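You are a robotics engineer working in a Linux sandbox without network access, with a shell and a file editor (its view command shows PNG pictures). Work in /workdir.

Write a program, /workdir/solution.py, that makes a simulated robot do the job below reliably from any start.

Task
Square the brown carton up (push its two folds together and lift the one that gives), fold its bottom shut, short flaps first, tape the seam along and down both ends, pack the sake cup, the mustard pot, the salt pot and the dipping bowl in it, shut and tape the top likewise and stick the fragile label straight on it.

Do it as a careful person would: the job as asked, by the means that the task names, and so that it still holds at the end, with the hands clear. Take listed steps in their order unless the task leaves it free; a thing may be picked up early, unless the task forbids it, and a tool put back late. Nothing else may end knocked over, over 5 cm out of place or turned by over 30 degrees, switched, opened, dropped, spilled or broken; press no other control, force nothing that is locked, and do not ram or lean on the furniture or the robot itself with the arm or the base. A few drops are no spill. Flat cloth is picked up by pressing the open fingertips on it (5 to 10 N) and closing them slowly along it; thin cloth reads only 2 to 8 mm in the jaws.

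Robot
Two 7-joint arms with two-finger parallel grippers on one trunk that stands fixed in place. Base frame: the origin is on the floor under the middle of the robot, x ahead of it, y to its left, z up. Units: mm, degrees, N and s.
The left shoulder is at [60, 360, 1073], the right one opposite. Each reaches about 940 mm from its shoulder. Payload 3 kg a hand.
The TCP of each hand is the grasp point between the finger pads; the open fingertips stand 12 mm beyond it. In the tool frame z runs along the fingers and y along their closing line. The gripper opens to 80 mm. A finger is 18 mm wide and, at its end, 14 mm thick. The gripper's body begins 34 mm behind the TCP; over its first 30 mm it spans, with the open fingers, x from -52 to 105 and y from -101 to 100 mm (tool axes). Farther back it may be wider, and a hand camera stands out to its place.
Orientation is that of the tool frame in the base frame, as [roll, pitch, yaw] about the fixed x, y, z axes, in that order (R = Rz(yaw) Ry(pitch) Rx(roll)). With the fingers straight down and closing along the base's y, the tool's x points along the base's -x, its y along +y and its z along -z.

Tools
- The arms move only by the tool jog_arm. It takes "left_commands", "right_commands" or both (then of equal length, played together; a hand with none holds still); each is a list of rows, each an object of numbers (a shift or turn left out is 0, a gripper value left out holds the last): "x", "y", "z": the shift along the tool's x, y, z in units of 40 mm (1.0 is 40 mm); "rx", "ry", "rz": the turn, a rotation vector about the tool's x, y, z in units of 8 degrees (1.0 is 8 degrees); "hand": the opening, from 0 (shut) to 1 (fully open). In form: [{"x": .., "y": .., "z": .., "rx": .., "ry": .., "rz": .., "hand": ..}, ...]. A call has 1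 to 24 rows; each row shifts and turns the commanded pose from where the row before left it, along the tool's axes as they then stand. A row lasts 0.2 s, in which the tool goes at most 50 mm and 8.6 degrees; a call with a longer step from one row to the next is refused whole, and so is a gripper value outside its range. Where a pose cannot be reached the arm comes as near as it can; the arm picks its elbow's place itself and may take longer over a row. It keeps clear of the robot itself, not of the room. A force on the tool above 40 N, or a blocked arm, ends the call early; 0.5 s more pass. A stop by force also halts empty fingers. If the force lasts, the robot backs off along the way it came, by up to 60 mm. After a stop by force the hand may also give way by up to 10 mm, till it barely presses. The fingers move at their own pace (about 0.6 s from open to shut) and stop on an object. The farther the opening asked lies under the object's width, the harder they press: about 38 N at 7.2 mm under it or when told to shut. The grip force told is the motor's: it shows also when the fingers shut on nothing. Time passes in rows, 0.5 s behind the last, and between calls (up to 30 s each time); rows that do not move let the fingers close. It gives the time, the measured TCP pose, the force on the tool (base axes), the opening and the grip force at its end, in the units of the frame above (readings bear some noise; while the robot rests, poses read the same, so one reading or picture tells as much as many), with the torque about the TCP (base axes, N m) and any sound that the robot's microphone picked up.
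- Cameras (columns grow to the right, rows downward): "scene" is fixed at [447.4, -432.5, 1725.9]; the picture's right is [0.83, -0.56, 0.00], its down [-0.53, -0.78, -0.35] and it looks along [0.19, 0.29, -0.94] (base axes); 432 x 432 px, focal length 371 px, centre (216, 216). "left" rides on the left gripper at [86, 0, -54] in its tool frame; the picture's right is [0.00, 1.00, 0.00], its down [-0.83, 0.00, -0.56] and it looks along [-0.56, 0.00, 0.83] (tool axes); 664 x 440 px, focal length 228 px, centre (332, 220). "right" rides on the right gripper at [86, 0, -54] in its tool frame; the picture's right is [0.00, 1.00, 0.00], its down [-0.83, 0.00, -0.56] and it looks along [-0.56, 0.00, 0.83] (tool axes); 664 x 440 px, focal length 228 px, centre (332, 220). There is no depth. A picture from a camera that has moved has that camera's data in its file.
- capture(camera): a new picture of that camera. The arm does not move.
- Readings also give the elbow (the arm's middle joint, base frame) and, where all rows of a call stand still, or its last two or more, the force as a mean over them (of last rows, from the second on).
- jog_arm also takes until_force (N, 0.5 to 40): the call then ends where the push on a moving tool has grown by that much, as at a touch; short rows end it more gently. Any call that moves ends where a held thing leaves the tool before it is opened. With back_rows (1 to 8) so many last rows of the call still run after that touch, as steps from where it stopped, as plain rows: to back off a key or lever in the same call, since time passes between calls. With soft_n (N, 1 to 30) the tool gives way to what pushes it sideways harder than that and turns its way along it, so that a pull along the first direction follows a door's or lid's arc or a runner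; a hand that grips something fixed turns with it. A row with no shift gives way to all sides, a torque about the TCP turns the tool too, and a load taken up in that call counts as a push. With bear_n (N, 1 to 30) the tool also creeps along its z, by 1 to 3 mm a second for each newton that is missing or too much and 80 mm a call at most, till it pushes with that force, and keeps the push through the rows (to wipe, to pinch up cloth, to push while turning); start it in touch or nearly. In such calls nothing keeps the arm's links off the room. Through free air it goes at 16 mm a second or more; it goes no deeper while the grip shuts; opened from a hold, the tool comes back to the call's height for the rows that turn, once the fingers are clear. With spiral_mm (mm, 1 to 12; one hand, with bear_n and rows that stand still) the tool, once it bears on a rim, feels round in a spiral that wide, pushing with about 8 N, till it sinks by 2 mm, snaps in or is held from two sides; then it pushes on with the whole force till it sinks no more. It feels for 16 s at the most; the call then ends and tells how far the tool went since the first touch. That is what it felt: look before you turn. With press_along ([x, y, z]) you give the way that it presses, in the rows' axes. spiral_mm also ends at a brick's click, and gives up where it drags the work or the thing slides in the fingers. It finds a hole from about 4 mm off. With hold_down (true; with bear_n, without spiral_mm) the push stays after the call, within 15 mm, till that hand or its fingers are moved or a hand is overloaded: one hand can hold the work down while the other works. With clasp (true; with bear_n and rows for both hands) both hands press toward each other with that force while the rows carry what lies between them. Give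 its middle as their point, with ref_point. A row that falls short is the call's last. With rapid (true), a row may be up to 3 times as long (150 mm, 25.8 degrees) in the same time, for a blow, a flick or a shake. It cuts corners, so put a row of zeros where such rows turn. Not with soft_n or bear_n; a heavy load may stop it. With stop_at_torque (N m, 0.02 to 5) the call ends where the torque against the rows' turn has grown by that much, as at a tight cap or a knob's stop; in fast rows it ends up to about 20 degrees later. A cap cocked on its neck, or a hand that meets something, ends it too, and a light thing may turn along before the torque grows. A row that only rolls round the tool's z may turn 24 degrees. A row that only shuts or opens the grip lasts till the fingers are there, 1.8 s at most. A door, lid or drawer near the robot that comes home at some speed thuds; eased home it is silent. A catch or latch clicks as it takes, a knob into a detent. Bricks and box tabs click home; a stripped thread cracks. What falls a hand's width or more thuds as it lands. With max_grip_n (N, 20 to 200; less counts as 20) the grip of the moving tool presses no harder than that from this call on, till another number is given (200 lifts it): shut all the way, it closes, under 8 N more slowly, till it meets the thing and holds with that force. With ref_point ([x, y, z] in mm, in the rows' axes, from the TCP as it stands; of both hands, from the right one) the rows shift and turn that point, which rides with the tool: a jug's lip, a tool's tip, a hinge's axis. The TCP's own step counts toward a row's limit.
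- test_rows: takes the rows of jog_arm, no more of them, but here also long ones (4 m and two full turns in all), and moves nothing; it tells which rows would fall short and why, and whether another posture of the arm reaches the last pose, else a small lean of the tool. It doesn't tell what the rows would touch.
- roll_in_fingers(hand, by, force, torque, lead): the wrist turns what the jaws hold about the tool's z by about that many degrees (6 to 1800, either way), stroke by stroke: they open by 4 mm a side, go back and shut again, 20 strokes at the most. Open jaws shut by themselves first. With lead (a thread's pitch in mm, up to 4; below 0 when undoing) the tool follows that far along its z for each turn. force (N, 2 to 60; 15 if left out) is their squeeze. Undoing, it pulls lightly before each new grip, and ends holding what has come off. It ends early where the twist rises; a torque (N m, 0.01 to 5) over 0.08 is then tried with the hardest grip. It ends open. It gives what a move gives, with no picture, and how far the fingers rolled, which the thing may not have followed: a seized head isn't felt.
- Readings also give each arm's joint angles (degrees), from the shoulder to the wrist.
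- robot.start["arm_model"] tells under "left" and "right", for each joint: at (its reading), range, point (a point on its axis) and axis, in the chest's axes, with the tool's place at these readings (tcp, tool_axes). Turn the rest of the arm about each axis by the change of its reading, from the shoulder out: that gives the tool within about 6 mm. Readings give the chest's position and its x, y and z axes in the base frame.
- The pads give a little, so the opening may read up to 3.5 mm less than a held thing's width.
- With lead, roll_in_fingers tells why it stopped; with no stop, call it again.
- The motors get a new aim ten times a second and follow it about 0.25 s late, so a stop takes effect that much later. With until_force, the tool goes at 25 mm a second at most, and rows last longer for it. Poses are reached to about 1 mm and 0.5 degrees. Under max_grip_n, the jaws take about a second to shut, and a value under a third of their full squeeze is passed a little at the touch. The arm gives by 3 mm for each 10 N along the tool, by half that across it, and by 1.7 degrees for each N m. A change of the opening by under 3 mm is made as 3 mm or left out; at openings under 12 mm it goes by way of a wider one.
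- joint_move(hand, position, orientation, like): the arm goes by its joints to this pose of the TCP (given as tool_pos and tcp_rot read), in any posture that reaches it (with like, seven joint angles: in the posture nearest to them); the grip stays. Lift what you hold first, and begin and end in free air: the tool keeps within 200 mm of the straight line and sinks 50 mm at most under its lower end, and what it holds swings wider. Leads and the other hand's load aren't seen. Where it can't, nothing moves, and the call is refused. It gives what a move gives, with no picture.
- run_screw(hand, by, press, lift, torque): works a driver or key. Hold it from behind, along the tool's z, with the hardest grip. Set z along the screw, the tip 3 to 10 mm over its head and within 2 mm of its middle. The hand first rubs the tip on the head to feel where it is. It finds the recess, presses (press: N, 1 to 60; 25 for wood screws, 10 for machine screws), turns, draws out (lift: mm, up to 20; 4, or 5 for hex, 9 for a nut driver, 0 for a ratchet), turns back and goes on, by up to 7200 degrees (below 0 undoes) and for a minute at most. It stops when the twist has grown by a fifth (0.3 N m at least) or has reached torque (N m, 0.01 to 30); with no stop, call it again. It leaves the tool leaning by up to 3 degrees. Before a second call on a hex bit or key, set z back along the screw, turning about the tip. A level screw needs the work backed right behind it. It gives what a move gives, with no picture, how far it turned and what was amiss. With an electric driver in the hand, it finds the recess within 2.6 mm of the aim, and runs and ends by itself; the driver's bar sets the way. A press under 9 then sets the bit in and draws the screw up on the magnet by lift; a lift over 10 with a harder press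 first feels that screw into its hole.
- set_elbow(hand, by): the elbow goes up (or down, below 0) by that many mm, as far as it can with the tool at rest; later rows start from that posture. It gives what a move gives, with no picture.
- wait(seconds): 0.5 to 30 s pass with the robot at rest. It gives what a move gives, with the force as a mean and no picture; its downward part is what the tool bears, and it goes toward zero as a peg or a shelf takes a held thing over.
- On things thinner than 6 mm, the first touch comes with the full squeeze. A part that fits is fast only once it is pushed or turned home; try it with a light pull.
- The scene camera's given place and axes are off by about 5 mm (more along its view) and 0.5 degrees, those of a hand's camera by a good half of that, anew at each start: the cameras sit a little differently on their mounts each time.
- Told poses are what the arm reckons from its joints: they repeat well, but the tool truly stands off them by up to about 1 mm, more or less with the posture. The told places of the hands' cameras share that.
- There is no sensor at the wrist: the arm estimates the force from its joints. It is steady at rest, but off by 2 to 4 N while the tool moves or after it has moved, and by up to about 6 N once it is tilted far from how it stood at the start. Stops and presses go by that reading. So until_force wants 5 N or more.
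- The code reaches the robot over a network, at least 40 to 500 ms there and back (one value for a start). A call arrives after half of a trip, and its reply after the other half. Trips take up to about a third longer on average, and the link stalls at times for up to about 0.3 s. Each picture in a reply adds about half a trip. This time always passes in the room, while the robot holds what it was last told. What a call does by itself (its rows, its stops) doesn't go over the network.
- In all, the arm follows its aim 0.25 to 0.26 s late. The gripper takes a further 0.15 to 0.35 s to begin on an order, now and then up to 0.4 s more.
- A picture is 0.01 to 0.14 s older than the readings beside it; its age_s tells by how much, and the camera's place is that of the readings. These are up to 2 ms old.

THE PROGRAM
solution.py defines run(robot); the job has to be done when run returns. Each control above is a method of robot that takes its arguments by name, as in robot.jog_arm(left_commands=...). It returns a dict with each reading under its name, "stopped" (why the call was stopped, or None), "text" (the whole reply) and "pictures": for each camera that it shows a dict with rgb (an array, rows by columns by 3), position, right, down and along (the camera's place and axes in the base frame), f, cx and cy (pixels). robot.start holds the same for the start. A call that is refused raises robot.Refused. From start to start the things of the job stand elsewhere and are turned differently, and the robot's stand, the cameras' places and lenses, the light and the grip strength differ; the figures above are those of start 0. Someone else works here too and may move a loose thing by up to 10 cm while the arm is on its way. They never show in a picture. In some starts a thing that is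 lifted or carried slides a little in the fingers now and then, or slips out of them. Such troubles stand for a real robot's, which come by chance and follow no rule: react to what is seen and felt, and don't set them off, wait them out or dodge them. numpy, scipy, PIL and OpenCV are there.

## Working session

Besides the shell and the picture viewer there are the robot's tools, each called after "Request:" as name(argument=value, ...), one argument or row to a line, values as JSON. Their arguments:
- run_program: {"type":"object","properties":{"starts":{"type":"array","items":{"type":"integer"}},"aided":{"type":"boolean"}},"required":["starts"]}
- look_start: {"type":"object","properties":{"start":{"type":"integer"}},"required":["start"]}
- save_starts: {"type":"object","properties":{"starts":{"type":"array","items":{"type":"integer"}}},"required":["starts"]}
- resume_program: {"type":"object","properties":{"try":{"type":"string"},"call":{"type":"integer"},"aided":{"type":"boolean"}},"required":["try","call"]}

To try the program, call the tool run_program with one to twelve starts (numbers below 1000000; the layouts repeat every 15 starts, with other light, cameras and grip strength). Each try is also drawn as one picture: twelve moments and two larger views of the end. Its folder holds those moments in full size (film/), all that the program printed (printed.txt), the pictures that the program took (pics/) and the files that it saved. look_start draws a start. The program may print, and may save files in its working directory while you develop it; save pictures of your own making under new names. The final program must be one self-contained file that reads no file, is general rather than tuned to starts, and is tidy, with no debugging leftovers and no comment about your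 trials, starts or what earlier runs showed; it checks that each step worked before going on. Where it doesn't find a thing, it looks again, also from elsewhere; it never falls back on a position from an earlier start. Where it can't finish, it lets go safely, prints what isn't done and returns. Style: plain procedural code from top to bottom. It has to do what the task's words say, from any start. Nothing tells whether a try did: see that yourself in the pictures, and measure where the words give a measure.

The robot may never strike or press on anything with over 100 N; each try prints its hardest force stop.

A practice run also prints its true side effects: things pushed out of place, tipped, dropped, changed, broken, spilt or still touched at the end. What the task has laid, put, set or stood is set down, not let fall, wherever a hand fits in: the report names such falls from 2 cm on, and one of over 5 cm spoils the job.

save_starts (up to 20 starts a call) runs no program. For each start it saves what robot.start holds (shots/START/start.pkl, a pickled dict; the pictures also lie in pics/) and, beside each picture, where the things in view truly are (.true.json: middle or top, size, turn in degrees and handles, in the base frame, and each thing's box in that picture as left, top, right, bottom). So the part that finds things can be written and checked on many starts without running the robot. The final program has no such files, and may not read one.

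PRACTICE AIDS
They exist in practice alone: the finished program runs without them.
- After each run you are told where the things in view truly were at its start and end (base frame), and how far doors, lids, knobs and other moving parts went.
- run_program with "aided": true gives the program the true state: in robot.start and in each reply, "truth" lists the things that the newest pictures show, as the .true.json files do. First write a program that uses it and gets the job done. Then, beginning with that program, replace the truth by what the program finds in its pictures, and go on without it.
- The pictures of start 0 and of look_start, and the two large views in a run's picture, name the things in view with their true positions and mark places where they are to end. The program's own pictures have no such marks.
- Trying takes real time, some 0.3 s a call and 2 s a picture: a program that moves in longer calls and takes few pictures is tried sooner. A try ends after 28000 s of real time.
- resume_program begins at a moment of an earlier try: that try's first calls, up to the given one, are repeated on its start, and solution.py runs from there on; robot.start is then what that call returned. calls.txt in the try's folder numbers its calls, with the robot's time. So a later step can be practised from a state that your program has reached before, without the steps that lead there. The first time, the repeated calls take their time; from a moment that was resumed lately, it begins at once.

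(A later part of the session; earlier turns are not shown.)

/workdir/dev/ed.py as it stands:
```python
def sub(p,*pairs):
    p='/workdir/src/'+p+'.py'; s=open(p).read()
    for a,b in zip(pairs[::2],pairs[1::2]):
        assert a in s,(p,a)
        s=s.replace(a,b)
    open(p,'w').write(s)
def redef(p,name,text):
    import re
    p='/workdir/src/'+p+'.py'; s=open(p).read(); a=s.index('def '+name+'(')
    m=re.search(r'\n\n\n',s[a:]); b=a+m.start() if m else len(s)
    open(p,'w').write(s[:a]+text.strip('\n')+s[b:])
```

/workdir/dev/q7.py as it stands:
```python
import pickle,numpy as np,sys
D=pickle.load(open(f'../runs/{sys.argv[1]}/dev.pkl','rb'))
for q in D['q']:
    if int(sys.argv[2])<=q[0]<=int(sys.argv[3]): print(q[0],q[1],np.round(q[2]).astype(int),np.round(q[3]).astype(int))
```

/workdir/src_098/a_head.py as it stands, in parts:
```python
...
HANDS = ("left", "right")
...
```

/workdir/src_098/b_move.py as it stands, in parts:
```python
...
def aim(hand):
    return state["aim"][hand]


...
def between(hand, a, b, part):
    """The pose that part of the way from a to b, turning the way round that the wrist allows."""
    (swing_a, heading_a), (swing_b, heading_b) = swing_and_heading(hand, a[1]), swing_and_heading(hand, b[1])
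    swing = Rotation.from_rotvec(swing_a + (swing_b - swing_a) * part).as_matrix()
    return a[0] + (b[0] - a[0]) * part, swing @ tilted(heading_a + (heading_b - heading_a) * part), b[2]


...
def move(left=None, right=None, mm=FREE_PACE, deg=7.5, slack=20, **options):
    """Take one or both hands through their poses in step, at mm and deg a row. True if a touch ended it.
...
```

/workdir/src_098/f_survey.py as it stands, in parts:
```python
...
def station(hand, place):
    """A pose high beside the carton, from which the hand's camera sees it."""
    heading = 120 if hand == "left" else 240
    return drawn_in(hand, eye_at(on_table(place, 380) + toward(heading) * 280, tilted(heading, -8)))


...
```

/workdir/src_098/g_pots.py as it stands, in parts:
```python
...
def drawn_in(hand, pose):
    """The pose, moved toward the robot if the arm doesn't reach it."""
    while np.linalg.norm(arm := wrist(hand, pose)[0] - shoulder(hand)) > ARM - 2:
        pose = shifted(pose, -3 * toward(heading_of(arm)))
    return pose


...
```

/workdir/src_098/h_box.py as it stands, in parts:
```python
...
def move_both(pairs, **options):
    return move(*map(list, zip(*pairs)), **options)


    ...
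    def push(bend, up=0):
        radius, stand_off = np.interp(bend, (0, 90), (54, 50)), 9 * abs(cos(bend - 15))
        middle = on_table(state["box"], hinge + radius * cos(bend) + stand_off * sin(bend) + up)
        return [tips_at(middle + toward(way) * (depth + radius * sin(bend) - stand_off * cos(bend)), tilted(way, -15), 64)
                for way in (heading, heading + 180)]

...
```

```bash
cd /workdir && cat src/g_pots.py
```

```text
# ---------------------------------------------------------------- room for the hand

def wrist(hand, pose):
    """Where the forearm ends, and the way from the tool's axis to there."""
    heel, along = pose[0] - pose[1][:, 2] * 207, pose[1][:, 2]
    back = unit(np.cross(np.cross(along, shoulder(hand) - heel), along))
    return heel + back * 88, back


def reach_to_spare(hand, pose):
    """The least of the mm left till the arm is stretched and the degrees left till the wrist is wound up or bent back."""
    arm = wrist(hand, pose)[0] - shoulder(hand)
    wound = swing_and_heading(hand, pose[1])[1] - heading_of(arm) - (135 if hand == "left" else 225)
    slack, bend = ARM - np.linalg.norm(arm), np.degrees(np.arccos(unit(arm) @ pose[1][:, 2]))
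    return min(slack, 155 - abs(wound), 2 * (bend - slack / 9))


def drawn_in(hand, pose):
    """The pose, moved toward the robot if the arm doesn't reach it."""
    while np.linalg.norm(arm := wrist(hand, pose)[0] - shoulder(hand)) > ARM - 2:
        pose = shifted(pose, -3 * toward(heading_of(arm)))
    return pose


def hand_balls(hand, pose):
    """Balls (x, y, z, radius) that fill the fingers, the gripper, its camera, the wrist and the forearm."""
    gap = pose[2] / 2
    balls = [(0, side * (gap + y), z, r) for side in (-1, 1) for y, z, r in ((7, 4, 10), (12, -18, 13))]
    balls += [(0, y, -54, 21) for y in range(-84, 85, 21)] + [(0, y, -80, 30) for y in (-75, 75)]
    balls += [(43 * cos(a), 43 * sin(a), -55, 11) for a in range(0, 360, 45)]
    balls += [(x, y, -59, 19) for x in (72, 98) for y in (-10, 10)] + [(0, 0, z, 52) for z in (-105, -155, -205)]
    balls = vec(*balls)
    balls[:, :3] = pose[0] + balls[:, :3] @ pose[1].T
    centre, back = wrist(hand, pose)
    bracket = np.cross(pose[1][:, 2], back) * (-75 if hand == "left" else 75)
    forearm = unit(shoulder(hand) - centre)
    return np.vstack([balls, *[(*centre + shift, 55) for shift in (0, bracket, bracket + forearm * 80, forearm * 180)]])


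def solid(place, half_u=0, half_w=0, top=0, rounded=0, bulge=0):
    """An obstacle: an upright rectangle, widened sideways by rounded, and across and upward by bulge."""
    return place, half_u, half_w, top, rounded, bulge


def gap_to(balls, solids):
    """For each ball, the room between it and the nearest solid."""
    gaps = np.full(len(balls), np.inf)
    for place, half_u, half_w, top, rounded, bulge in solids:
        u, w, z = ((balls[:, :3] - on_table(place)) @ np.column_stack([toward(place[2]), toward(place[2] + 90), Z])).T
        u, w, z = np.maximum([abs(u) - half_u, abs(w) - half_w, z - top], 1e-9)
        beyond = np.maximum(1 - bulge / np.hypot(w, z), 0)
        aside = np.maximum(np.hypot(u, w * beyond) - rounded, 0)
        gaps = np.minimum(gaps, np.hypot(aside, z * beyond) - balls[:, 3])
    return gaps


def fixtures():
    """The table, the feeder, its label and the paper rolls."""
    feeder = (*local(state["label"], 26, 0, 0)[:2], state["label"][2])
    return [solid(feeder, 999, 999, -8), solid(feeder, 60, 60, 75), solid(state["label"], 58, 39, 76),
            *[solid((state["roll front"] + 400, y, 0), 400, 0, ROLL_HEIGHT, bulge=ROLL_RADIUS) for y in state["rolls"]]]


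def other_pots(name):
    return [solid(place, top=POTS[other][0], rounded=POT_RADIUS) for other, place in state["pots"].items() if other != name]


def open_box(place):
    return [solid(place, HALF_LENGTH + 38, HALF_WIDTH + 4, 170), solid(place, HALF_LENGTH + 4, HALF_WIDTH + 54, 162)]


def obstacles(name):
    return fixtures() + other_pots(name) + state["standing"]


def pack_spot():
    """Where the carton is packed: as far from the pots as the tape gun and the left arm's reach allow."""
    return vec(676, np.clip(state["gun"][1] + 215, -260, -175), ACROSS)


# ---------------------------------------------------------------- handling pots

def pot_pose(place, heading, tilt, short, height, opening=70):
    """A hold of the pot at place, with the TCP at that height and that much short of the pot's axis."""
    return on_table(place, height) - toward(heading) * short * np.sign(tilt), tilted(heading, tilt), opening


def lifted(pose, height, opening=None):
    """The pose that much higher, and a little to the side that the wrist is on."""
    way = 2 * Z - pose[1][:, 2]
    return shifted(pose, way / way[2] * min(height, 70) + Z * max(height - 70, 0), opening)


def best_hold(place, solids, hands=HANDS, tilts=(0, 15, 30, 45, 52), shorts=(0,), height=POT_GRIP, step=15, facing=None):
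    """The roomiest way to hold a pot at a place, as (room, hand, heading, tilt, short, height)."""
    holds = []
    for hand, part, tilt, short in itertools.product(hands, range(15, 360, step), tilts, shorts):
        heading = LOWEST_HEADING[hand] // 15 * 15 + part
        if facing is not None and cos(heading - facing) < 0.9:
            continue
        pose = pot_pose(place, heading, tilt, short, height)
        room = reach_to_spare(hand, pose)
        room = min(room, gap_to(hand_balls(hand, pose), solids).min()) if room > 0 else -99
        ease = min(room, 22) + min(room, 5) - 0.06 * abs(tilt) - 0.01 * abs(heading - 180) - 0.8 * short
        holds.append((ease, room, hand, heading, tilt, short, height))
    return max(holds)[1:]


def travel(hand, pose, height):
    """Go up, across at that height over the table, and down to the pose. A wrist that winds up on the way is unwound."""
    def go():
        up, over = (shifted(end, Z * max(state["table"] + height - end[0][2], 0)) for end in (aim(hand), pose))
        count = (rows_needed(hand, up, over, FREE_PACE, 7.5) + 2) // 3
        move_one(hand, [drawn_in(hand, between(hand, up, over, k / count) if k else up) for k in range(count + 1)] + [pose])

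    try:
        go()
    except OutOfReach:
        if aim(hand)[0][2] < state["table"] + 140:
            raise
        unwind(hand)
        go()


def look_from(hand, point, R):
    travel(hand, drawn_in(hand, eye_at(point, R)), 260)
    return look(hand)


def drag(point, shift, solids=()):
    """Press the right fingertips on a thing's top at point, and slide it over the table."""
    def room(pose):
        return min(min(reach_to_spare("right", end), *gap_to(hand_balls("right", end)[4:], [*fixtures(), *solids]), 15)
                   for end in (pose, shifted(pose, shift)))

    press = max((tips_at(point, tilted(heading, tilt), 40, edge=9 if tilt < 0 else -9)
                 for tilt in (0, 15, 30, 45, 55, -30, -42) for heading in (*range(180, 361, 15), *range(165, 74, -15))), key=room)
    travel("right", shifted(press, Z * 12), 220)
    if move(right=shifted(press, -Z * 10), mm=1, until_force=8):
        move(right=[shifted(aim("right"), way - Z * 3.5) for way in (0, shift)], mm=6)
    move(right=shifted(aim("right"), Z * 40), mm=10)


def stand_aside(hand):
    pose = on_table((480, 430 if hand == "left" else -450), 330), tilted(180), 80
    if np.linalg.norm(aim(hand)[0] - pose[0]) > 5:
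        travel(hand, pose, 260)
        unwind(hand)


def search_pots():
    """Look for the loose pots again, note where they are, and right one that has rolled over."""
    for attempt in range(9):
        stand_aside("right")
        views = [look_from("left", on_table((x, y), 380 - 5 * attempt), tilted(heading, 25))
                 for x, y, heading in ((600, 60, 150), (640, state["rolls"][0] - 130, 180), (780, 60, 0))]
        found = {name: find_pot(views, name, (750, 100), (230, 420)) for name in state["pots"]}
        state["pots"].update({name: place for name, place in found.items() if place is not None})
        missing = next((name for name, place in found.items() if place is None), None)
        if missing is None:
            return
        fallen = find_fallen_pot(views, missing, obstacles(missing)[1:])
        if fallen is not None:
            try:
                right_pot(missing, *fallen)
            except Slip as slip:
                leave_pot(slip.args[0])
    raise RuntimeError(f"the {missing} doesn't stand anywhere in sight")


def leave_pot(hand):
    let_go(hand, 70)
    move_one(hand, lifted(aim(hand), 60), mm=12)


def hover(name, hold):
    _, hand, *grip = hold
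    stand_aside(HANDS[hand == "left"])
    travel(hand, lifted(pot_pose(state["pots"][name], *grip), 60, 80), 240)


def away_from_edge(name, hand):
    """The shift that takes a gripped pot clear of the table's front edge, over which it might roll if it slipped."""
    def free(shift):
        pose, ball = shifted(aim(hand), shift, 54), (*on_table(place + shift, 30), POT_RADIUS)
        return min(reach_to_spare(hand, pose), *gap_to(np.vstack([hand_balls(hand, pose), ball]), solids)) > 3

    place, solids = state["pots"][name], obstacles(name)[1:]
    shifts = [toward(way) * far for way in range(-60, 61, 15) for far in range(0, 141, 20)]
    shifts.sort(key=lambda shift: np.linalg.norm(shift) / 3 - min(place[0] + shift[0], 700))
    return next(shift for shift in shifts if not shift.any() or all(free(shift * k / 4 + Z * 14) for k in range(1, 5)))


def grip_pot(name, hold, lift=True):
    _, hand, *grip = hold
    pose = pot_pose(state["pots"][name], *grip)
    move_one(hand, [lifted(pose, 40), pose], mm=8, until_force=12)
    if np.linalg.norm(aim(hand)[0] - pose[0]) < 4 and 30 < shut(hand, 25) < 58:
        state["taken at"][hand] = aim(hand)
        if lift:
            inward = shifted(lifted(aim(hand), 14), away_from_edge(name, hand))
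            move_one(hand, [lifted(aim(hand), 14), inward, lifted(inward, 46)], mm=12)
        return True
    leave_pot(hand)
    return False


def put_pot(hand, pose):
    travel(hand, lifted(pose, 60), 240 if state["standing"] else 150)
    move_one(hand, lifted(pose, 7), mm=8)
    move_one(hand, lifted(pose, -0.3), mm=1, until_force=7)
    leave_pot(hand)


def pick_pot(name, hold, lift=True):
    """Take a pot and lift it a little. False if it isn't where it was noted; then its new place is noted."""
    hover(name, hold)
    noted = state["pots"][name]
    place = find_pot([look(hold[1])], name, noted, (120, 120))
    if place is not None:
        state["pots"][name] = place
        if np.linalg.norm(place - noted) > 7:
            return False
        if grip_pot(name, hold, lift):
            return True
    search_pots()
    return False


def free_spot(name, hold, near):
    """A free spot near that place where this hold can set the pot down, and the pose for that."""
    _, hand, _, tilt, short, height = hold
    front = min(640, *(place[0] for place in state["pots"].values()))
    spots = vec(*[(x, y, state["table"] + 30, POT_RADIUS) for x in np.arange(front, 860, 12) for y in np.arange(-60, state["rolls"][0], 12)])
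    room = np.minimum(gap_to(spots, fixtures()[1:] + other_pots(name)), gap_to(spots - (0, 0, 30, 0), state["keep out"]) + 20)
    wish = np.minimum(room, 50) - 0.12 * np.linalg.norm(spots[:, :2] - near, axis=1) + np.minimum(spots[:, 0] - 630, 0)
    spots = [spots[k] for k in np.argsort(-wish) if room[k] > 20 and np.linalg.norm(spots[k, :2] - state["pots"][name][:2]) > 25]
    for spot in spots[:150]:
        room, _, *grip = best_hold(spot, obstacles(name), (hand,), (tilt,), (short,), height)
        if room > 6 and best_hold(spot, fixtures() + other_pots(name) + open_box(pack_spot()), tilts=(0, 30, 45))[0] > 6:
            return vec(*spot[:2], 0), pot_pose(spot, *grip, None)
    return None, None


def holds_for(names):
    """Ways to take one of these pots, the surest first: where it is tight, higher up and with the fingers' edges."""
    wide, tight = dict(shorts=(0, 8)), dict(tilts=(-30, -22, -14, -6, 2), step=5)
    for least, short, high in ((3, None, False), (2, 0, False), (-1, 0, True), (-2, 3, True), (-4, 6, True)):
        for name in names:
            way = wide if short is None else dict(tight, shorts=(short,), height=HIGHEST_GRIP[name] if high else POT_GRIP + 2)
            holds = sorted((best_hold(state["pots"][name], obstacles(name), (hand,), **way) for hand in HANDS), reverse=True)
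            yield from ((name, hold) for hold in holds if hold[0] > least)


def ways_out(name):
    """Short slides of a pot over free table as (room for a hand at the end, shift), the roomiest first."""
    place, solids, ways = state["pots"][name], obstacles(name), []
    for shift in (toward(way) * far for far in (45, 70, 100) for way in range(0, 360, 15)):
        balls = vec(*[(*on_table(place + shift * part, 20), POT_RADIUS - 2) for part in (0.25, 0.5, 0.75, 1)])
        if (place + shift)[0] > 620 and gap_to(balls, solids[1:] + (state["standing"] or state["keep out"][:1])).min() > 0:
            ways.append((best_hold(place + shift, solids, tilts=(0, 30, 45))[0], shift))
    return sorted(ways, key=lambda way: -way[0])


def slide_pot(name, hold):
    """Slide a pot to where it can be held better. False if there is no way to such a place."""
    room, hand, *grip = hold
    for room_there, shift in ways_out(name):
        poses = [pot_pose(state["pots"][name] + shift * part, *grip, 70 if part == 1 else 50) for part in (0.33, 0.66, 1)]
        on_the_way = min(min(reach_to_spare(hand, pose), *gap_to(hand_balls(hand, pose), obstacles(name))) for pose in poses)
        if room_there > 5 and on_the_way > min(room, 2) - 1:
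            if pick_pot(name, hold, lift=False):
                move_one(hand, [shifted(aim(hand), Z + way) for way in (0, shift)], mm=4, until_force=15)
                state["pots"][name] = state["pots"][name] + shift
                leave_pot(hand)
            return True
    return False


def shift_pot(names, near):
    """Carry the first of these pots that a hand has room for to a free spot. Held by its shoulder, a pot may
    slip out, so it is rather slid."""
    for name, hold in holds_for(names):
        if hold[5] > POTS[name][0] and slide_pot(name, hold):
            return True
        spot, pose = free_spot(name, hold, near)
        if spot is None:
            continue
        if pick_pot(name, hold):
            put_pot(hold[1], pose)
            state["pots"][name] = spot
            state["shifted"].append(name)
        return True
    return False


def right_pot(name, place, axis):
    """Take a fallen pot with the hand leaning one way, and set it down leaning the other way, as upright as may be.
    Where there is no room for that, any hold brings it into the open."""
    def best_turn(hold):
        held = tilted(*hold[2:4]).T @ axis
        return max(((tilted(hold[2], tilt) @ held)[2] - abs(tilt - hold[3]) / 2000, tilt) for tilt in range(-30, 53, 2))

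    state["pots"][name] = place
    holds = [best_hold(place, obstacles(name), tilts=(tilt,), facing=heading_of(axis) + side)
             for tilt in (-30, 52, -15, 35, 0, 20) for side in range(0, 360, 45)]
    roomy = sorted((hold for hold in holds if hold[0] > 1), key=best_turn, reverse=True)
    for hold in itertools.chain(roomy, (hold for _, hold in holds_for([name]))):
        pose = free_spot(name, (*hold[:3], best_turn(hold)[1], 0, POT_GRIP + hold[4]), (740, place[1]))[1]
        if pose is not None:
            hover(name, hold)
            if grip_pot(name, hold):
                put_pot(hold[1], pose)
            return
    raise RuntimeError(f"no hand can get at the {name}, which has rolled over")


def hook_pot(name):
    """Put one fingertip into a pot that no hold has room for, and slide it to where there is more."""
    def room(hook):
        hand, poses = hook[0], [shifted(hook[1], shift * part) for part in (0, 0.5, 1)]
        return min(min(12, reach_to_spare(hand, pose), *gap_to(hand_balls(hand, pose), solids)) for pose in poses)

    place, solids = state["pots"][name], obstacles(name)
    mouth = on_table(place, POTS[name][0] - 6)
    hooks = [(hand, tips_at(mouth + toward(heading + side) * 47, tilted(heading, tilt), 80))
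             for tilt, hand, heading, side in itertools.product((0, -8, 15, -16, 32, -28), HANDS, range(0, 360, 10), (90, -90))]
    for _, shift in ways_out(name)[:3]:
        hand, pose = hook = max(hooks, key=room)
        if room(hook) > -4:
            stand_aside(HANDS[hand == "left"])
            travel(hand, lifted(pose, 60), 240)
            move_one(hand, lifted(pose, 14), mm=8)
            move_one(hand, pose, mm=2, until_force=6)
            move_one(hand, shifted(aim(hand), shift), mm=4, until_force=15)
            move_one(hand, lifted(aim(hand), 60), mm=8)
            search_pots()
            return True
    return False


def free_pots(names):
    """Shift one of these pots toward the packing place. Failing that, slide one out of its corner, or shift
    another pot away, the least handled and nearest first."""
    def rank(other):
        distance = min(np.linalg.norm(state["pots"][other] - state["pots"][name]) for name in names)
        return other in names, state["shifted"].count(other), distance

    fresh = [name for name in names if state["shifted"][-2:] != [name, name]]
    cornered = (name for name in names if best_hold(state["pots"][name], fixtures() + state["standing"], shorts=(0, 8))[0] < 3)
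    require(shift_pot(fresh, (640, pack_spot()[1] + 290))
            or any(hook_pot(name) for name in cornered)
            or any(shift_pot([other], (600, state["rolls"][0])) for other in sorted(state["pots"], key=rank)),
            f"no hand can get at the {names[0]}")


def clear_pots(keep_out):
    """Move those pots that stand where the carton needs room, or that it would shut off."""
    def in_the_way(name):
        place = state["pots"][name]
        return (gap_to(vec((*on_table(place), POT_RADIUS)), keep_out)[0] < 0
                or best_hold(place, fixtures() + open_box(pack_spot()))[0] < 4)

    state["keep out"], state["standing"] = keep_out, []
    for _ in range(20):
        names = [name for name in POTS if in_the_way(name)]
        if not names:
            return
        try:
            free_pots(names)
        except Slip as slip:
            leave_pot(slip.args[0])
            search_pots()
    raise RuntimeError("the pots could not be moved out of the carton's way")
```

```bash
cd /workdir && cat src/c_camera.py src/d_fit.py src/e_find.py src/f_survey.py
```

```text
# ---------------------------------------------------------------- cameras

def seated(picture, mount):
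    """A camera's place and axes (right, down, along as columns), corrected by how it sits on its mount."""
    R = np.column_stack([picture["right"], picture["down"], picture["along"]])
    return picture["position"] + R @ mount[:3], R @ Rotation.from_rotvec(mount[3:], degrees=True).as_matrix()


def project(view, points):
    seen = (points - view["eye"]) @ view["axes"]
    depth = np.maximum(seen[..., 2:], 1e-3)
    return seen[..., :2] / depth * view["f"] + (view["cx"] - 0.5, view["cy"] - 0.5)


def sight_lines(view, pixels):
    """Unit vectors through pixels, in the camera's own axes."""
    lines = np.column_stack([(pixels - (view["cx"] - 0.5, view["cy"] - 0.5)) / view["f"], np.ones(len(pixels))])
    return lines / np.linalg.norm(lines, axis=1, keepdims=True)


def hide(view, corners):
    """Mark what lies behind a convex body as not seen."""
    outline = cv2.convexHull(np.clip(project(view, corners), -5000, 5000).astype(np.int32))
    cv2.fillConvexPoly(view["clear"], outline, 0)


def make_view(hand, picture):
    view = dict(picture, hand=hand, clear=np.ones(picture["rgb"].shape[:2], np.uint8))
    view["eye"], view["axes"] = seated(picture, state["mount"].get(hand, np.zeros(6)))
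    (tcp, R, _), gap, spare = measured(hand), width(hand) / 2, 2 if hand in state["mount"] else 9
    for side in (-1, 1):
        finger = [(x * (half + spare), side * (gap + y), z) for x in (-1, 1)
                  for half, thick, z in ((9, 15, 12 + spare), (12, 30, -40)) for y in (-spare, thick + spare)]
        hide(view, tcp + vec(*finger) @ R.T)
    hide(view, tcp + vec(*itertools.product((-30, 20), (-104, 104), (-34 + spare, -60))) @ R.T)
    return view


def look(hand):
    return make_view(hand, call("capture", camera=hand)["pictures"][hand])


def calibrate(views):
    """Find how both hand cameras sit on their mounts from features that several pictures share."""
    sift, pairs = cv2.SIFT_create(1500, contrastThreshold=0.008), []
    features = [sift.detectAndCompute(cv2.cvtColor(view["rgb"], cv2.COLOR_RGB2GRAY), view["clear"]) for view in views]
    for i, j in itertools.combinations(range(len(views)), 2):
        matches = [best for best, second in cv2.BFMatcher().knnMatch(features[i][1], features[j][1], k=2)
                   if best.distance < 0.8 * second.distance]
        if matches:
            pairs.append((i, sight_lines(views[i], vec(*[features[i][0][m.queryIdx].pt for m in matches]) - 0.25),
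                          j, sight_lines(views[j], vec(*[features[j][0][m.trainIdx].pt for m in matches]) - 0.25)))

    def crossings(mounts):
        """For each match, by how many pixels the sight lines miss each other, and at what height."""
        cameras = [seated(view, mounts.reshape(2, 6)[HANDS.index(view["hand"])]) for view in views]
        misses, heights = [], []
        for i, a, j, b in pairs:
            a, b, base = a @ cameras[i][1].T, b @ cameras[j][1].T, cameras[j][0] - cameras[i][0]
            normal = np.cross(a, b)
            size = np.linalg.norm(normal, axis=1) + 1e-9
            far_a, far_b = ((np.cross(base, line) * normal).sum(1) / size ** 2 for line in (b, a))
            misses.append(normal @ base / size / np.clip(np.hypot(far_a, far_b), 300, 2000) * views[i]["f"])
            heights.append(cameras[i][0][2] + far_a * a[:, 2])
        return np.concatenate(misses), np.concatenate(heights)

    mounts, spread = np.zeros(12), np.tile([3, 3, 5, 0.3, 0.3, 0.3], 2)
    for slack in (4, 1.2, 0.4):
        good = abs(crossings(mounts)[0]) < 4 * slack
        mounts = least_squares(lambda m: np.r_[crossings(m)[0][good], 0.3 * m / spread], mounts,
                               loss="cauchy", f_scale=slack, x_scale=spread).x
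    require(good.sum() > 150, "the hand cameras' pictures share too little to calibrate them")
    state["mount"] = dict(zip(HANDS, mounts.reshape(2, 6)))
    for view in views:
        view["eye"], view["axes"] = seated(view, state["mount"][view["hand"]])
    return crossings(mounts)[1][good]


# ---------------------------------------------------------------- fitting outlines to pictures

def shades(view, blur):
    """Per pixel: how light, how red and how yellow it is (all as logarithms), and whether it is clear."""
    if ("shades", blur) not in view:
        red, green, blue = np.log(cv2.GaussianBlur(view["rgb"].astype(np.float32), (0, 0), blur) + 20).transpose(2, 0, 1)
        view["shades", blur] = np.dstack([(red + green + blue) / 3, red - green, green - blue, view["clear"]])
    return view["shades", blur]


def sample(view, points, blur=0.7):
    pixels = np.clip(project(view, points), -9, 9999).astype(np.float32)
    values = cv2.remap(shades(view, blur), pixels.reshape(len(pixels), -1, 2), None, cv2.INTER_LINEAR)
    return values.reshape(*points.shape[:-1], 4)


def colours(view, points):
    """How red and how yellow those of the points are that the view shows."""
    seen = sample(view, points)
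    return seen[seen[:, 3] > 0.99, 1:3]


def outline(corners, spacing, contrast, closed=True):
    """Rows of (point, direction, contrast) along a polygon. The contrast weighs by how much its left side is
    lighter, redder and yellower than its right side; zeros stand for any difference."""
    corners, rows = vec(*corners), []
    for a, b in list(zip(corners, np.roll(corners, -1, 0)))[:None if closed else -1]:
        count = max(1, round(np.linalg.norm(b - a) / spacing))
        rows += [(*a + (b - a) * (k + 0.5) / count, *unit(b - a), *contrast) for k in range(count)]
    return vec(*rows)


def rectangle(u0, u1, w0, w1, z):
    return [(u0, w0, z), (u1, w0, z), (u1, w1, z), (u0, w1, z)]


def circle(u, w, z, radius):
    return [vec(u, w, z) + toward(angle) * radius / cos(9) for angle in range(0, 360, 18)]


def silhouette(view, place, corners, spacing, contrast):
    """The outline that a convex body at about this place shows to a camera."""
    pixels = project(view, vec(*[local(place, *corner) for corner in corners])).astype(np.float32)
    return outline(vec(*corners)[cv2.convexHull(pixels, clockwise=True, returnPoints=False).ravel()], spacing, contrast)


def match(views, edges, places, step):
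    """How well the edges show in the views (1 at best), for each place (x, y, heading, rise)."""
    R = Rotation.from_euler("z", places[:, 2:3], degrees=True).as_matrix().transpose(0, 2, 1).astype(np.float32)
    origins = (places[:, None, [0, 1, 3]] + Z * state["table"]).astype(np.float32)
    total = seen = 0
    for view, rows in zip(views, edges):
        points = origins + rows[:, :3].astype(np.float32) @ R
        left = np.cross(view["eye"].astype(np.float32) - points, rows[:, 3:6].astype(np.float32) @ R)
        left *= max(1.6, 0.7 * step) / np.sqrt((left * left).sum(-1, keepdims=True))
        inner, outer = (sample(view, points + side * left, 0.7 if step < 5 else 1.5) for side in (1, -1))
        change, clear = (inner - outer)[..., :3], inner[..., 3] * outer[..., 3] > 0.99
        strength = np.where(rows[:, 6:].any(1), (change * rows[:, 6:]).sum(-1), abs(change) @ vec(4, 8, 6))
        total, seen = total + (strength / np.hypot(strength, 1) * clear).sum(1), seen + clear.sum(1)
    return total / np.maximum(seen, 0.7 * np.sqrt(len(views)) * np.mean([len(rows) for rows in edges]))


def fit(views, edges, guess, spans, step):
    """Search round a place, coarse to fine, by spans in x, y, heading and rise. Gives the place and its match."""
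    edges = edges if isinstance(edges, list) else [edges] * len(views)
    best, spans = np.r_[guess, 0, 0][:4], np.r_[spans, 0, 0][:4]
    per_mm = vec(1, 1, np.degrees(1 / max(np.hypot(*rows[:, :2].T).mean() for rows in edges)), 1)
    while True:
        ranges = [np.arange(-n, n + 1) for n in np.ceil(spans / per_mm / step - 1e-6)]
        places = best + vec(*itertools.product(*ranges)) * per_mm * step
        scores = np.concatenate([match(views, edges, places[k:k + 2000], step) for k in range(0, len(places), 2000)])
        best = places[scores.argmax()]
        if step < 0.4:
            return best, scores.max()
        spans, step = (spans > 0) * per_mm * step, step / 2


# ---------------------------------------------------------------- finding things

def find_flat(views, guess, spans, rise):
    """The flat carton's middle and the heading from its left fold to its right one."""
    half = [(-181, 0, 6), (-181, -50, 6), (-177.5, -52, 7), (-177.5, -123, 7), (-33, -123, 12), (-28, -127, 13),
            (178, -127, 12), (178, -52, 12), (181.5, -50, 11), (181.5, 0, 11)]
    corners = half + [(u, -w, z) for u, w, z in half[-2:0:-1]]
    place = fit(views, outline(corners, 70, CARD), guess, spans, 10)[0]
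    place, score = fit(views, outline(corners, 15, CARD), place, (6, 6, 2, rise), 3)
    return place if score > 0.4 else None


def find_gun(views, guess, spans, side=1):
    """The gun's middle and the heading of its nose. Side is 1 where its red hub is up, -1 where its grey plate is,
    and 0 where it stands on its edge."""
    plate = [(u, w, 58) for u, w in ((-38, -24), (62, -24), (146, 42), (144, 53), (-38, 30))]
    rims = [[(36 + way * 53 * cos(a), way * 25, 57 + 53 * sin(a)) for a in range(0, 181, 18)] for way in (1, -1)]
    head = {1: outline(circle(36, 9.5, 54.5, 37), 99, RED), -1: outline(plate, 22, GREY),
            0: np.vstack([outline(rim, 99, CLAY, False) for rim in rims])}[side]
    w, middle = -17.25 * side, 29 if side else 19
    place = fit(views, np.vstack([head, outline(rectangle(-153, -28, w - 13, w + 13, middle + 6), 25, RED)]), guess, spans, 10)[0]
    handle = [corner for z in (-13, 13) for corner in rectangle(-153.5, -28, w - 10.75, w + 10.75, middle + z)]
    edges = [np.vstack([head, silhouette(view, place, handle, 15, RED)]) for view in views]
    place, score = fit(views, edges, place, (4, 4, 4), 2)
    return place[:3] if score > (0.45 if side else 0.37) else None


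def find_label(views, guess, spans, height=FEEDER):
    """The label's middle and the heading from its free end to its red band."""
    edges = np.vstack([outline(rectangle(-57, 57, -38, 38, height), 19, LIGHT), outline(rectangle(25, 52, -33, 33, height), 19, RED)])
    place, score = fit(views, edges, guess, spans, 8)
    return place[:3] if score > 0.48 else None


def pot_of_colour(shade):
    miss, name = min((np.linalg.norm((shade - colour) / (0.17, 0.25)), name) for name, (_, _, colour) in POTS.items())
    return name if miss < 1 else None


def find_pot(views, name, guess, spans):
    """A pot is a dark mouth in a rim of its own colour. Taken against the carton's, that holds in any light."""
    def mouth(pot, wider=0):
        return circle(0, 0, POTS[pot][0], POTS[pot][1] + wider)

    def likeness(pot, peak):
        place, score = fit(views, outline(mouth(pot), 99, DARK), peak, (9, 9), 1.5)
        glaze = np.vstack([colours(view, mouth(pot, 2.5) + on_table(place)) - state["card"][view["hand"]] for view in views])
        return score if len(glaze) and pot_of_colour(np.median(glaze, 0)) == pot else 0, pot, *place[:3]

    places = vec(*[(guess[0] + dx, guess[1] + dy, 0, 0) for dx in np.arange(-spans[0], spans[0] + 1, 4)
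                   for dy in np.arange(-spans[1], spans[1] + 1, 4)])
    scores, found = match(views, [outline(mouth(name), 99, DARK)] * len(views), places, 5), []
    for _ in range(8):
        peak = places[scores.argmax()]
        scores[np.linalg.norm(places - peak, axis=1) < 25] = -1
        found.append(max(likeness(pot, peak) for pot in POTS))
    return next((vec(*place) for score, pot, *place in sorted(found, reverse=True) if pot == name and score > 0.55), None)


def pot_edges(view, name, place, mouth, lean):
    """The sleeve's edges, the outline and the mouth of a pot at about this place that leans toward the heading mouth."""
    (height, radius, glaze), R, sight = POTS[name], turn(toward(mouth + 90), lean), unit(view["eye"] - on_table(place))
    profile = (-8.5, 26), (8.5, 26), (height / 2, radius), (height / 2, radius + 2.5), (-height / 2, 11), (7 - height / 2, 20)
    rings = [vec(*circle(0, 0, *ring)) @ R.T + Z * 27 for ring in profile]
    sleeve = np.vstack([outline(rings[0], 99, LIGHT), outline(rings[1], 99, (0, *10 * unit(vec(*glaze) - SLEEVE)))])
    edges = [sleeve[np.cross(sleeve[:, 3:6], R[:, 2]) @ sight > 0.2], silhouette(view, place, np.vstack(rings), 8, ANY)]
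    return np.vstack(edges + [outline(rings[2], 99, DARK)] * int(R[:, 2] @ sight > 0.4))


def find_fallen_pot(views, name, solids):
    """A pot that has rolled over shows as a ball where none of the solids is. Gives its place and its axis."""
    balls, fits = [], []
    for tile in itertools.product(range(570, 960, 40), np.arange(-200, state["rolls"][0] + 40, 40)):
        rings = [circle(0, 0, 0, 26) @ axes(view["eye"] - on_table(tile), X).T + Z * 24 for view in views]
        edges = [np.vstack([outline(ring, 99, contrast) for contrast in (CLAY, ANY, ANY)]) for ring in rings]
        places = vec(*[(tile[0] + dx, tile[1] + dy, 0, 0) for dx, dy in itertools.product(range(-20, 20, 2), repeat=2)])
        scores = match(views, edges, places, 6) * (gap_to(places + (0, 0, state["table"], 20), solids) > 0)
        balls.append((scores.max(), *places[scores.argmax(), :3]))
    for (_, *ball), mouth, lean in itertools.product(sorted(balls)[-3:], range(0, 360, 15), (52, 90, 126)):
        place, score = fit(views, [pot_edges(view, name, ball, mouth, lean) for view in views], ball, (9, 9), 3)
        fits.append((score, *place[:3], mouth, lean))
    score, *place, mouth, lean = max(fits)
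    if score > 0.62:
        return vec(*place), turn(toward(mouth + 90), lean) @ Z
    score, *place = max(balls)   # upside down, it shows neither its mouth nor its glaze
    return (vec(*place), -Z) if score > 0.53 else None


def find_rolls(views, left_of, right_of):
    """The y of both paper rolls' axes, which lie beyond these. If they don't show, they are taken to lie close by."""
    lowest, highest, edges = left_of + 40, right_of - 40 + ROLLS_APART, []
    middle = (lowest + highest) / 2
    for view in views:
        axis = vec(0, 0 if view["hand"] == "left" else -ROLLS_APART, ROLL_HEIGHT)
        sight = (view["eye"] - on_table((0, middle)) - axis) * (0, 1, 1)
        angle = np.degrees(np.arccos(ROLL_RADIUS / np.linalg.norm(sight)))
        flanks = [axis + turn(X, side * angle) @ unit(sight) * ROLL_RADIUS for side in (1, -1)]
        edges.append(np.vstack([outline([flank - X * 100, flank + X * 100], 15, ANY, False) for flank in flanks]))
    place, score = fit(views, edges, (800, middle), (0, abs(highest - middle)), 2)
    return (place[1], place[1] - ROLLS_APART) if score > 0.6 else (left_of + 80, right_of - 120)


def find_roll_front(views):
    """The x of the end plate that stands ahead of the left paper roll. If it doesn't show, the roll fills the bench."""
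    arc = [Z * ROLL_HEIGHT + vec(20, ROLL_RADIUS * cos(angle), ROLL_RADIUS * sin(angle)) for angle in range(30, 151, 6)]
    edges = np.vstack([outline(arc, 99, (2, 0, 4), False), outline(rectangle(0, 14, -60, 60, 91), 8, ANY)])
    place, score = fit(views, edges, (650, state["rolls"][0]), (100, 0), 2)
    return place[0] if score > 0.46 else 400


def box_faces(base, short, long, skew=0):
    """Walls and upper flaps of the standing carton, each as (corner, side, side). The flaps' angles count inward
    from upright; skew is by how much the corners are off square."""
    walls, flaps = [], []
    for heading in (0, 90, 180, 270):
        out, along, end = toward(heading), toward(heading + 90), heading % 180 == 0
        depth, half = (HALF_LENGTH, HALF_WIDTH) if end else (HALF_WIDTH, HALF_LENGTH)
        hinge, angle = (base + WALL, short) if end else (base + WALL + BOARD, long)
        walls.append((out * (depth + BOARD) - along * (half + BOARD), along * 2 * (half + BOARD), Z * hinge))
        flaps.append((out * (depth + 2) - along * (half - 2) + Z * (hinge + BOARD * sin(angle)), along * 2 * (half - 2),
                      (Z * cos(angle) - out * sin(angle)) * FLAP))
    return vec(*walls, *flaps) @ vec(X, toward(90 + skew), Z)


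def unhidden(rows, view, place, faces):
    """Those rows of an outline that none of the faces hides from the camera."""
    eye = turn(Z, -place[2]) @ (view["eye"] - on_table(place))
    keep = np.ones(len(rows), bool)
    for corner, a, b in faces:
        to_face = np.linalg.inv(np.column_stack([a, b, unit(np.cross(a, b))]))
        start, end = (rows[:, :3] - corner) @ to_face.T, to_face @ (eye - corner)
        crossing = (start + (end - start) * start[:, 2:] / (start[:, 2:] - end[2]))[:, :2]
        keep &= (start[:, 2] * np.sign(end[2]) > -1) | (abs(crossing - 0.5) > 0.505).any(1)
    return rows[keep]


def find_box(views, guess, spans, shape):
    def fit_faces(place, skew, with_flaps, spans, step):
        faces = box_faces(*shape, skew)
        rows = [outline([c + b, c, c + a], 20 if with_flaps else 10, ANY, False) for c, a, b in faces[:4]]
        if shape[2] == 90:
            rows.append(outline([(*c[:2], shape[0] + HEIGHT - 1) for c, _, _ in faces[:4]], 10, ANY))
        elif with_flaps:
            rows += [outline([c, c + b, c + a + b, c + a], 20, ANY, False) for c, a, b in faces[4:]]
        return fit(views, [unhidden(np.vstack(rows), view, place, faces) for view in views], place, spans, step)

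    rough = fit_faces(guess, 0, True, spans, 4)[0]
    place, score = max((fit_faces(rough, skew, False, (3, 3, 1.5), 1.5) for skew in range(-5, 6)), key=lambda found: found[1])
    return place[:3], score


def survey():
    """Look at the bench from several sides, calibrate the hand cameras and find the things of the job."""
    views = [make_view(hand, state["reading"]["pictures"][hand]) for hand in HANDS]
    stations = [((600, 180, 1100, 180, 12), (600, -350, 1100, 180, 12)),
                ((640, 90, 1040, 90, 10), (640, -260, 1040, 120, 10)),
                ((780, 160, 1060, 0, 30), (780, -380, 1060, 360, 30)),
                ((700, 250, 1010, 150, 30), (720, -480, 1010, 240, 30))]
    for offset in (vec(0, 0, 0), vec(-50, -60, 60)):
        for pair in stations:
            move(*[eye_at(station[:3] + offset, tilted(*station[3:])) for station in pair])
            views += [look(hand) for hand in HANDS]
        heights = calibrate(views)
        heights = heights[(heights > 550) & (heights < 900)]
        commonest = max(heights, key=lambda z: (abs(heights - z) < 3).sum())
        state["table"] = np.percentile(heights[abs(heights - commonest) < 16], 25)
        flat = find_flat(views[3::2], (740, -220, -90), (120, 300, 40), 12)
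        if flat is None:
            continue
        state["table"] += flat[3]
        state["box"] = flat[:3]
        card = vec(*[local(flat, u, w, 12) for u in range(-150, 151, 30) for w in range(-100, 101, 25)])
        state["card"] = {hand: np.median(np.vstack([colours(view, card) for view in views[k::2]]), 0) for k, hand in enumerate(HANDS)}
        state["gun"] = find_gun(views[3::2], (820, -540, 5), (170, 250, 55))
        state["label"] = find_label(views[2::2], (860, 180, 0), (110, 250, 45))
        state["pots"] = {name: find_pot(views[2:], name, (750, 100), (220, 400)) for name in POTS}
        if all(place is not None for place in (state["gun"], state["label"], *state["pots"].values())):
            leftmost = max(state["label"][1] + 35, *(place[1] for place in state["pots"].values()))
            state["rolls"], state["gun home"] = find_rolls(views, leftmost, state["gun"][1] - 50), state["gun"]
            state["roll front"] = find_roll_front(views[2::2])
            return
    raise RuntimeError("not all things of the job can be seen")


def station(hand, place):
    """A pose high beside the carton, from which the hand's camera sees it."""
    heading = 120 if hand == "left" else 240
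    return drawn_in(hand, eye_at(on_table(place, 380) + toward(heading) * 280, tilted(heading, -8)))


def look_from_stations(place):
    move(*[station(hand, place) for hand in HANDS])
    for hand in HANDS:
        unwind(hand)
    return [look(hand) for hand in HANDS]


def locate_box(base, short, long):
    """Look at the standing carton with both hands and note where it is."""
    for offset, spans, least in (((0, 0, 0), (16, 16, 7), 0.53), ((-40, 0, 0), (110, 110, 20), 0.45)):
        place, score = find_box(look_from_stations(state["box"] + offset), state["box"], spans, (base, short, long))
        if score > least:
            state["box"] = place
            return place
    raise RuntimeError("the carton doesn't stand as it should")


def on_box(u, w, z):
    return local(state["box"], u, w, z)
```

```bash
cd /workdir/dev && cat x_jam.py && cat build | head -60 && ls ../runs | tail -12
```

```text
_fsf=fold_short_flaps
def fold_short_flaps(*a):
    if not state.get('jammed'):
        state['jammed']=True
        return False
    return _fsf(*a)
#!/usr/bin/env python3
"""build [from=RUN:stage[:first]] [last=stage] [only=a,b] [add=file]"""
import sys,glob,base64,pickle,py_compile
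o=dict(a.split('=') for a in sys.argv[1:]); s=''.join(open(f).read() for f in sorted(glob.glob('/workdir/src/[a-y]_*.py')))
saved=first=None
if 'from' in o:
    r,st,*f=o['from'].split(':'); first=f[0] if f else st; saved=[]
    for p in sorted(p for x in r.split(',') for p in glob.glob(f'/workdir/runs/{x}'+('' if '_' in x else '*')+f'/at_{st}.pkl')):
        b=open(p,'rb').read(); saved.append(base64.b64encode(b).decode()); print('resume',p.split('/')[-2],'call',pickle.loads(b)['n'])
if 'add' in o: s+=open('/workdir/dev/'+o['add']).read()
watch=[w for w in open('/workdir/dev/watch').read().split() if f'def {w}(' in s]
s+=f"\nSAVED={saved!r}\nFIRST={first!r}\nLAST={o.get('last')!r}\nONLY={o['only'].split(',') if 'only' in o else None!r}\nWATCH={watch!r}\n"+open('/workdir/dev/harness.py').read()
open('/workdir/solution.py','w').write(s); py_compile.compile('/workdir/solution.py',doraise=True); print('built',s.count('\n'))
096_start115
096_start120
096_start121
096_start122
096_start123
096_start124
096_start127
096_start132
096_start134
097_start111
098_start132
099_start134
```

```bash
cd /workdir/dev && python3 - <<'E'
from ed import sub
sub('h_box', '''    move_both([push(angle * 0.7), push(angle * 0.4), push(12), push(12, 60), push(40, 110)], mm=12)''',
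'''    clear = min(12, angle - 37)   # the flaps follow the fingers part of the way back
    move_both([push(angle * 0.7), push(angle * 0.4), push(clear), push(clear, 60), push(40, 110)], mm=12)''')
E
./build from=096_start134:close_bottom last=close_bottom add=x_jam.py
```

```text
resume 096_start134 call 87
built 1848
```

Request:
resume_program(
  try="096_start134",
  call=87,
  aided=true,
)

```text
start 134: the program ran to its end; ended at 281 s after 25 calls; force stops 0; side effects: none; picture: runs/100_start134/film.png
truly, at the start (base frame, mm): brown carton middle [762.0, -235.0, 742.0], turned -84.0 degrees; sake cup middle [676.0, -17.0, 760.0], turned 65.0 degrees; brown carton inside top [718.0, -240.0, 818.0], turned -84.0 degrees; mustard pot middle [789.0, -9.0, 761.0], turned 163.0 degrees; salt pot middle [754.0, 163.0, 759.0], turned -166.0 degrees; dipping bowl middle [722.0, 70.0, 757.0], turned 177.0 degrees; fragile label middle [892.0, 91.0, 815.0], turned -109.0 degrees; brown carton back bottom flap middle [691.0, -394.0, 751.0], turned to 0.0 degrees (shut 90.0, open 0.0); brown carton right bottom flap middle [698.0, -424.0, 744.0], turned to -0.0 degrees (shut 90.0, open 0.0); brown carton front bottom flap middle [674.0, -245.0, 742.0], turned to 0.0 degrees (shut 90.0, open 0.0); brown carton left bottom flap middle [674.0, -215.0, 748.0], turned to 0.0 degrees (shut 90.0, open 0.0); brown carton back wall middle [779.0, -384.0, 751.0], turned to 178.0 degrees (shut 90.0, open 0.0); brown carton left wall middle [759.0, -205.0, 748.0], turned to 2.0 degrees (shut 90.0, open 0.0); label feeder middle [916.0, 83.0, 777.0], turned -109.0 degrees; brown carton back top flap middle [867.0, -374.0, 751.0], turned to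 0.0 degrees (shut 90.0, open 0.0); brown carton front top flap middle [850.0, -225.0, 742.0], turned to 0.0 degrees (shut 90.0, open 0.0)
truly, at the end (base frame, mm): brown carton middle [641.0, -254.0, 866.0], turned -21.0 degrees; sake cup middle [639.0, 22.0, 760.0], turned 65.0 degrees; brown carton inside top [669.0, -183.0, 911.0], turned -21.0 degrees; mustard pot middle [640.0, 142.0, 761.0], turned -166.0 degrees; salt pot middle [754.0, 163.0, 759.0], turned -166.0 degrees; dipping bowl middle [722.0, 70.0, 757.0], turned 177.0 degrees; fragile label middle [892.0, 91.0, 815.0], turned -109.0 degrees; brown carton back bottom flap middle [714.0, -112.0, 955.0], turned to -9.5 degrees (shut 90.0, open 0.0); brown carton front bottom flap middle [639.0, -260.0, 955.0], turned to -8.6 degrees (shut 90.0, open 0.0); brown carton left bottom flap middle [577.0, -147.0, 951.0], turned to -0.0 degrees (shut 90.0, open 0.0); brown carton right bottom flap middle [776.0, -225.0, 951.0], turned to 0.0 degrees (shut 90.0, open 0.0); brown carton back wall middle [712.0, -118.0, 866.0], turned to 96.6 degrees (shut 90.0, open 0.0); brown carton left wall middle [577.0, -147.0, 866.0], turned to 83.4 degrees (shut 90.0, open 0.0); brown carton right wall middle [776.0, -224.0, 866.0], turned to 83.4 degrees (shut 90.0, open 0.0); brown carton front top flap middle [641.0, -254.0, 778.0], turned to -0.4 degrees (shut 90.0, open 0.0); brown carton back top flap middle [712.0, -118.0, 778.0], turned to 1.0 degrees (shut 90.0, open 0.0)
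truly, parts that move: brown carton back bottom flap turns from 90 (shut) to 0 (open) degrees: 0 at the start, -26 to 0 on the way, -9.5 at the end; brown carton right bottom flap turns from 90 (shut) to 0 (open) degrees: -0 at the start, -0 to -0 on the way, 0 at the end; brown carton front bottom flap turns from 90 (shut) to 0 (open) degrees: 0 at the start, -24.2 to 1 on the way, -8.6 at the end; brown carton left bottom flap turns from 90 (shut) to 0 (open) degrees: 0 at the start, 0 to 0 on the way, -0 at the end; brown carton back wall turns from 90 (shut) to 0 (open) degrees: 178 at the start, 91.9 to 178 on the way, 96.6 at the end; brown carton left wall turns from 90 (shut) to 0 (open) degrees: 2 at the start, 2 to 88.1 on the way, 83.4 at the end; brown carton back top flap turns from 90 (shut) to 0 (open) degrees: 0 at the start, 0 to 1 on the way, 1 at the end; brown carton front top flap turns from 90 (shut) to 0 (open) degrees: 0 at the start, -0.5 to 0.3 on the way, -0.4 at the end
FAILED in close_bottom 109 OutOfReach('row 1: joint 4 at its end (1 is at the shoulder); short by 14.0 mm')
```

```bash
cd /workdir/dev && W=220 ./lg 100_start134 96 112 | tail -40; python3 q7.py 100_start134 102 112
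```

```text
96 turn_box:17 R[0,1,0]w80
97 turn_box:18 R[0,0,1]w3 C[595,-172,863]/-90/89
98 turn_box:20 R[0,1,5]w3 C[640,-252,866]/-20/90 lw=80
99 turn_box:23 R[1,1,0]w80
100 turn_box:24 R[1,0,0]w80
101 look_from_stations:1 L[0,-1,-1]w80 R[0,1,0]w80
find_box [] -> (([ 674. , -183.1, -21. ]), (0.6214177565205877)) true [ 678. -185. -20.]
104 splay_flaps:8 L[0,-1,-1]w64 R[1,1,0]w63
105 splay_flaps:9 L[0,-7,1]w64 R[3,6,3]w63 C[641,-254,866]/-21/90 bb=-26 fb=-24 lw=83
OFF left [-0.4 -2.4 2.8]
OFF right [0.3 2. 1.5]
106 splay_flaps:11 L[0,-1,-1]w64 R[2,1,0]w63 bb=-10 fb=-9
107 look_from_stations:1 L[1,2,1]w80 R[1,0,0]w80 left hand out of reach, row 1 (row 1: joint 4 at its end (1 is at the shoulder); short by 7.0 mm
108 look_from_stations:1 L[1,-1,0]w80 R[1,1,0]w80 left hand out of reach, row 1 (row 1: joint 4 at its end (1 is at the shoulder); short by 14.0 m
109 look_from_stations:1 L[2,0,-1]w80 R[1,1,0]w80 left hand out of reach, row 1 (row 1: joint 4 at its end (1 is at the shoulder); short by 14.0 m
104 splay_flaps [ 24  58  24  41  -6  79 -73] [ -2  10  12 116  15  48 -69]
105 splay_flaps [ 19  55  25  53  -5  72 -76] [ -5  10  11 122  17  42 -75]
106 splay_flaps [ 24  60  22  26  -4  92 -76] [ -5   2  10 116  16  56 -73]
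107 look_from_stations [ 29  70  17   6  -3 101 -71] [ -6   0  10 118  15  56 -72]
108 look_from_stations [ 30  70  17   5  -3 101 -71] [ -6   0   9 119  15  56 -72]
109 look_from_stations [ 30  70  17   6  -3 101 -70] [ -6   0   9 119  14  56 -71]
```

View /workdir/runs/100_start134/film.png

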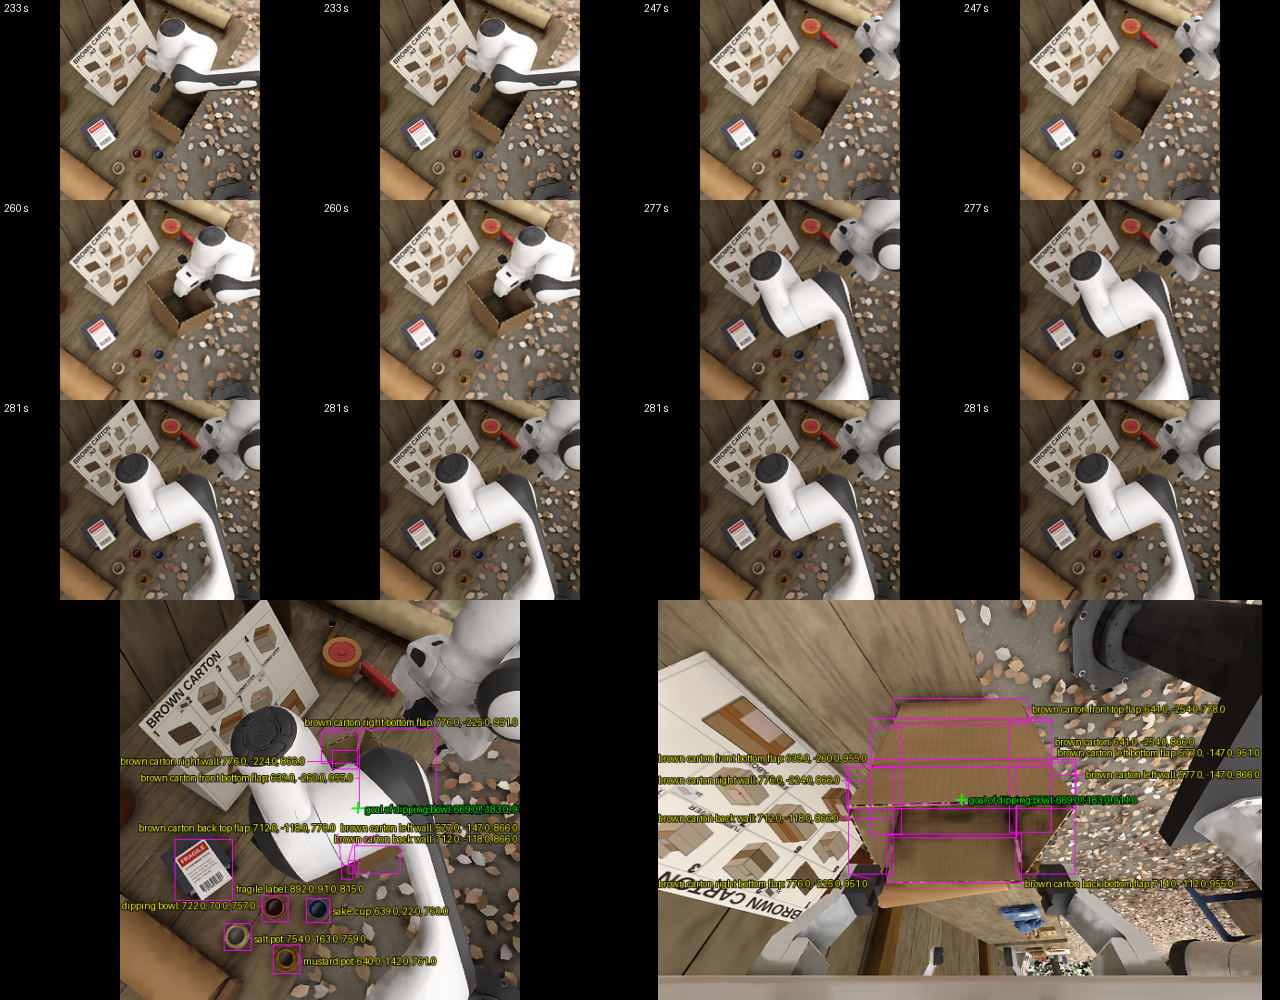

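```bash
cd /workdir/dev && python3 - <<'E'
from ed import sub
sub('f_survey', '''    move(*[station(hand, place) for hand in HANDS])
''','''    move(*[[drawn_in(hand, between(hand, aim(hand), station(hand, place), k / 3)) for k in (1, 2, 3)] for hand in HANDS])
''')
E
./build from=096_start134:close_bottom last=close_bottom add=x_jam.py
```

```text
resume 096_start134 call 87
built 1848
```

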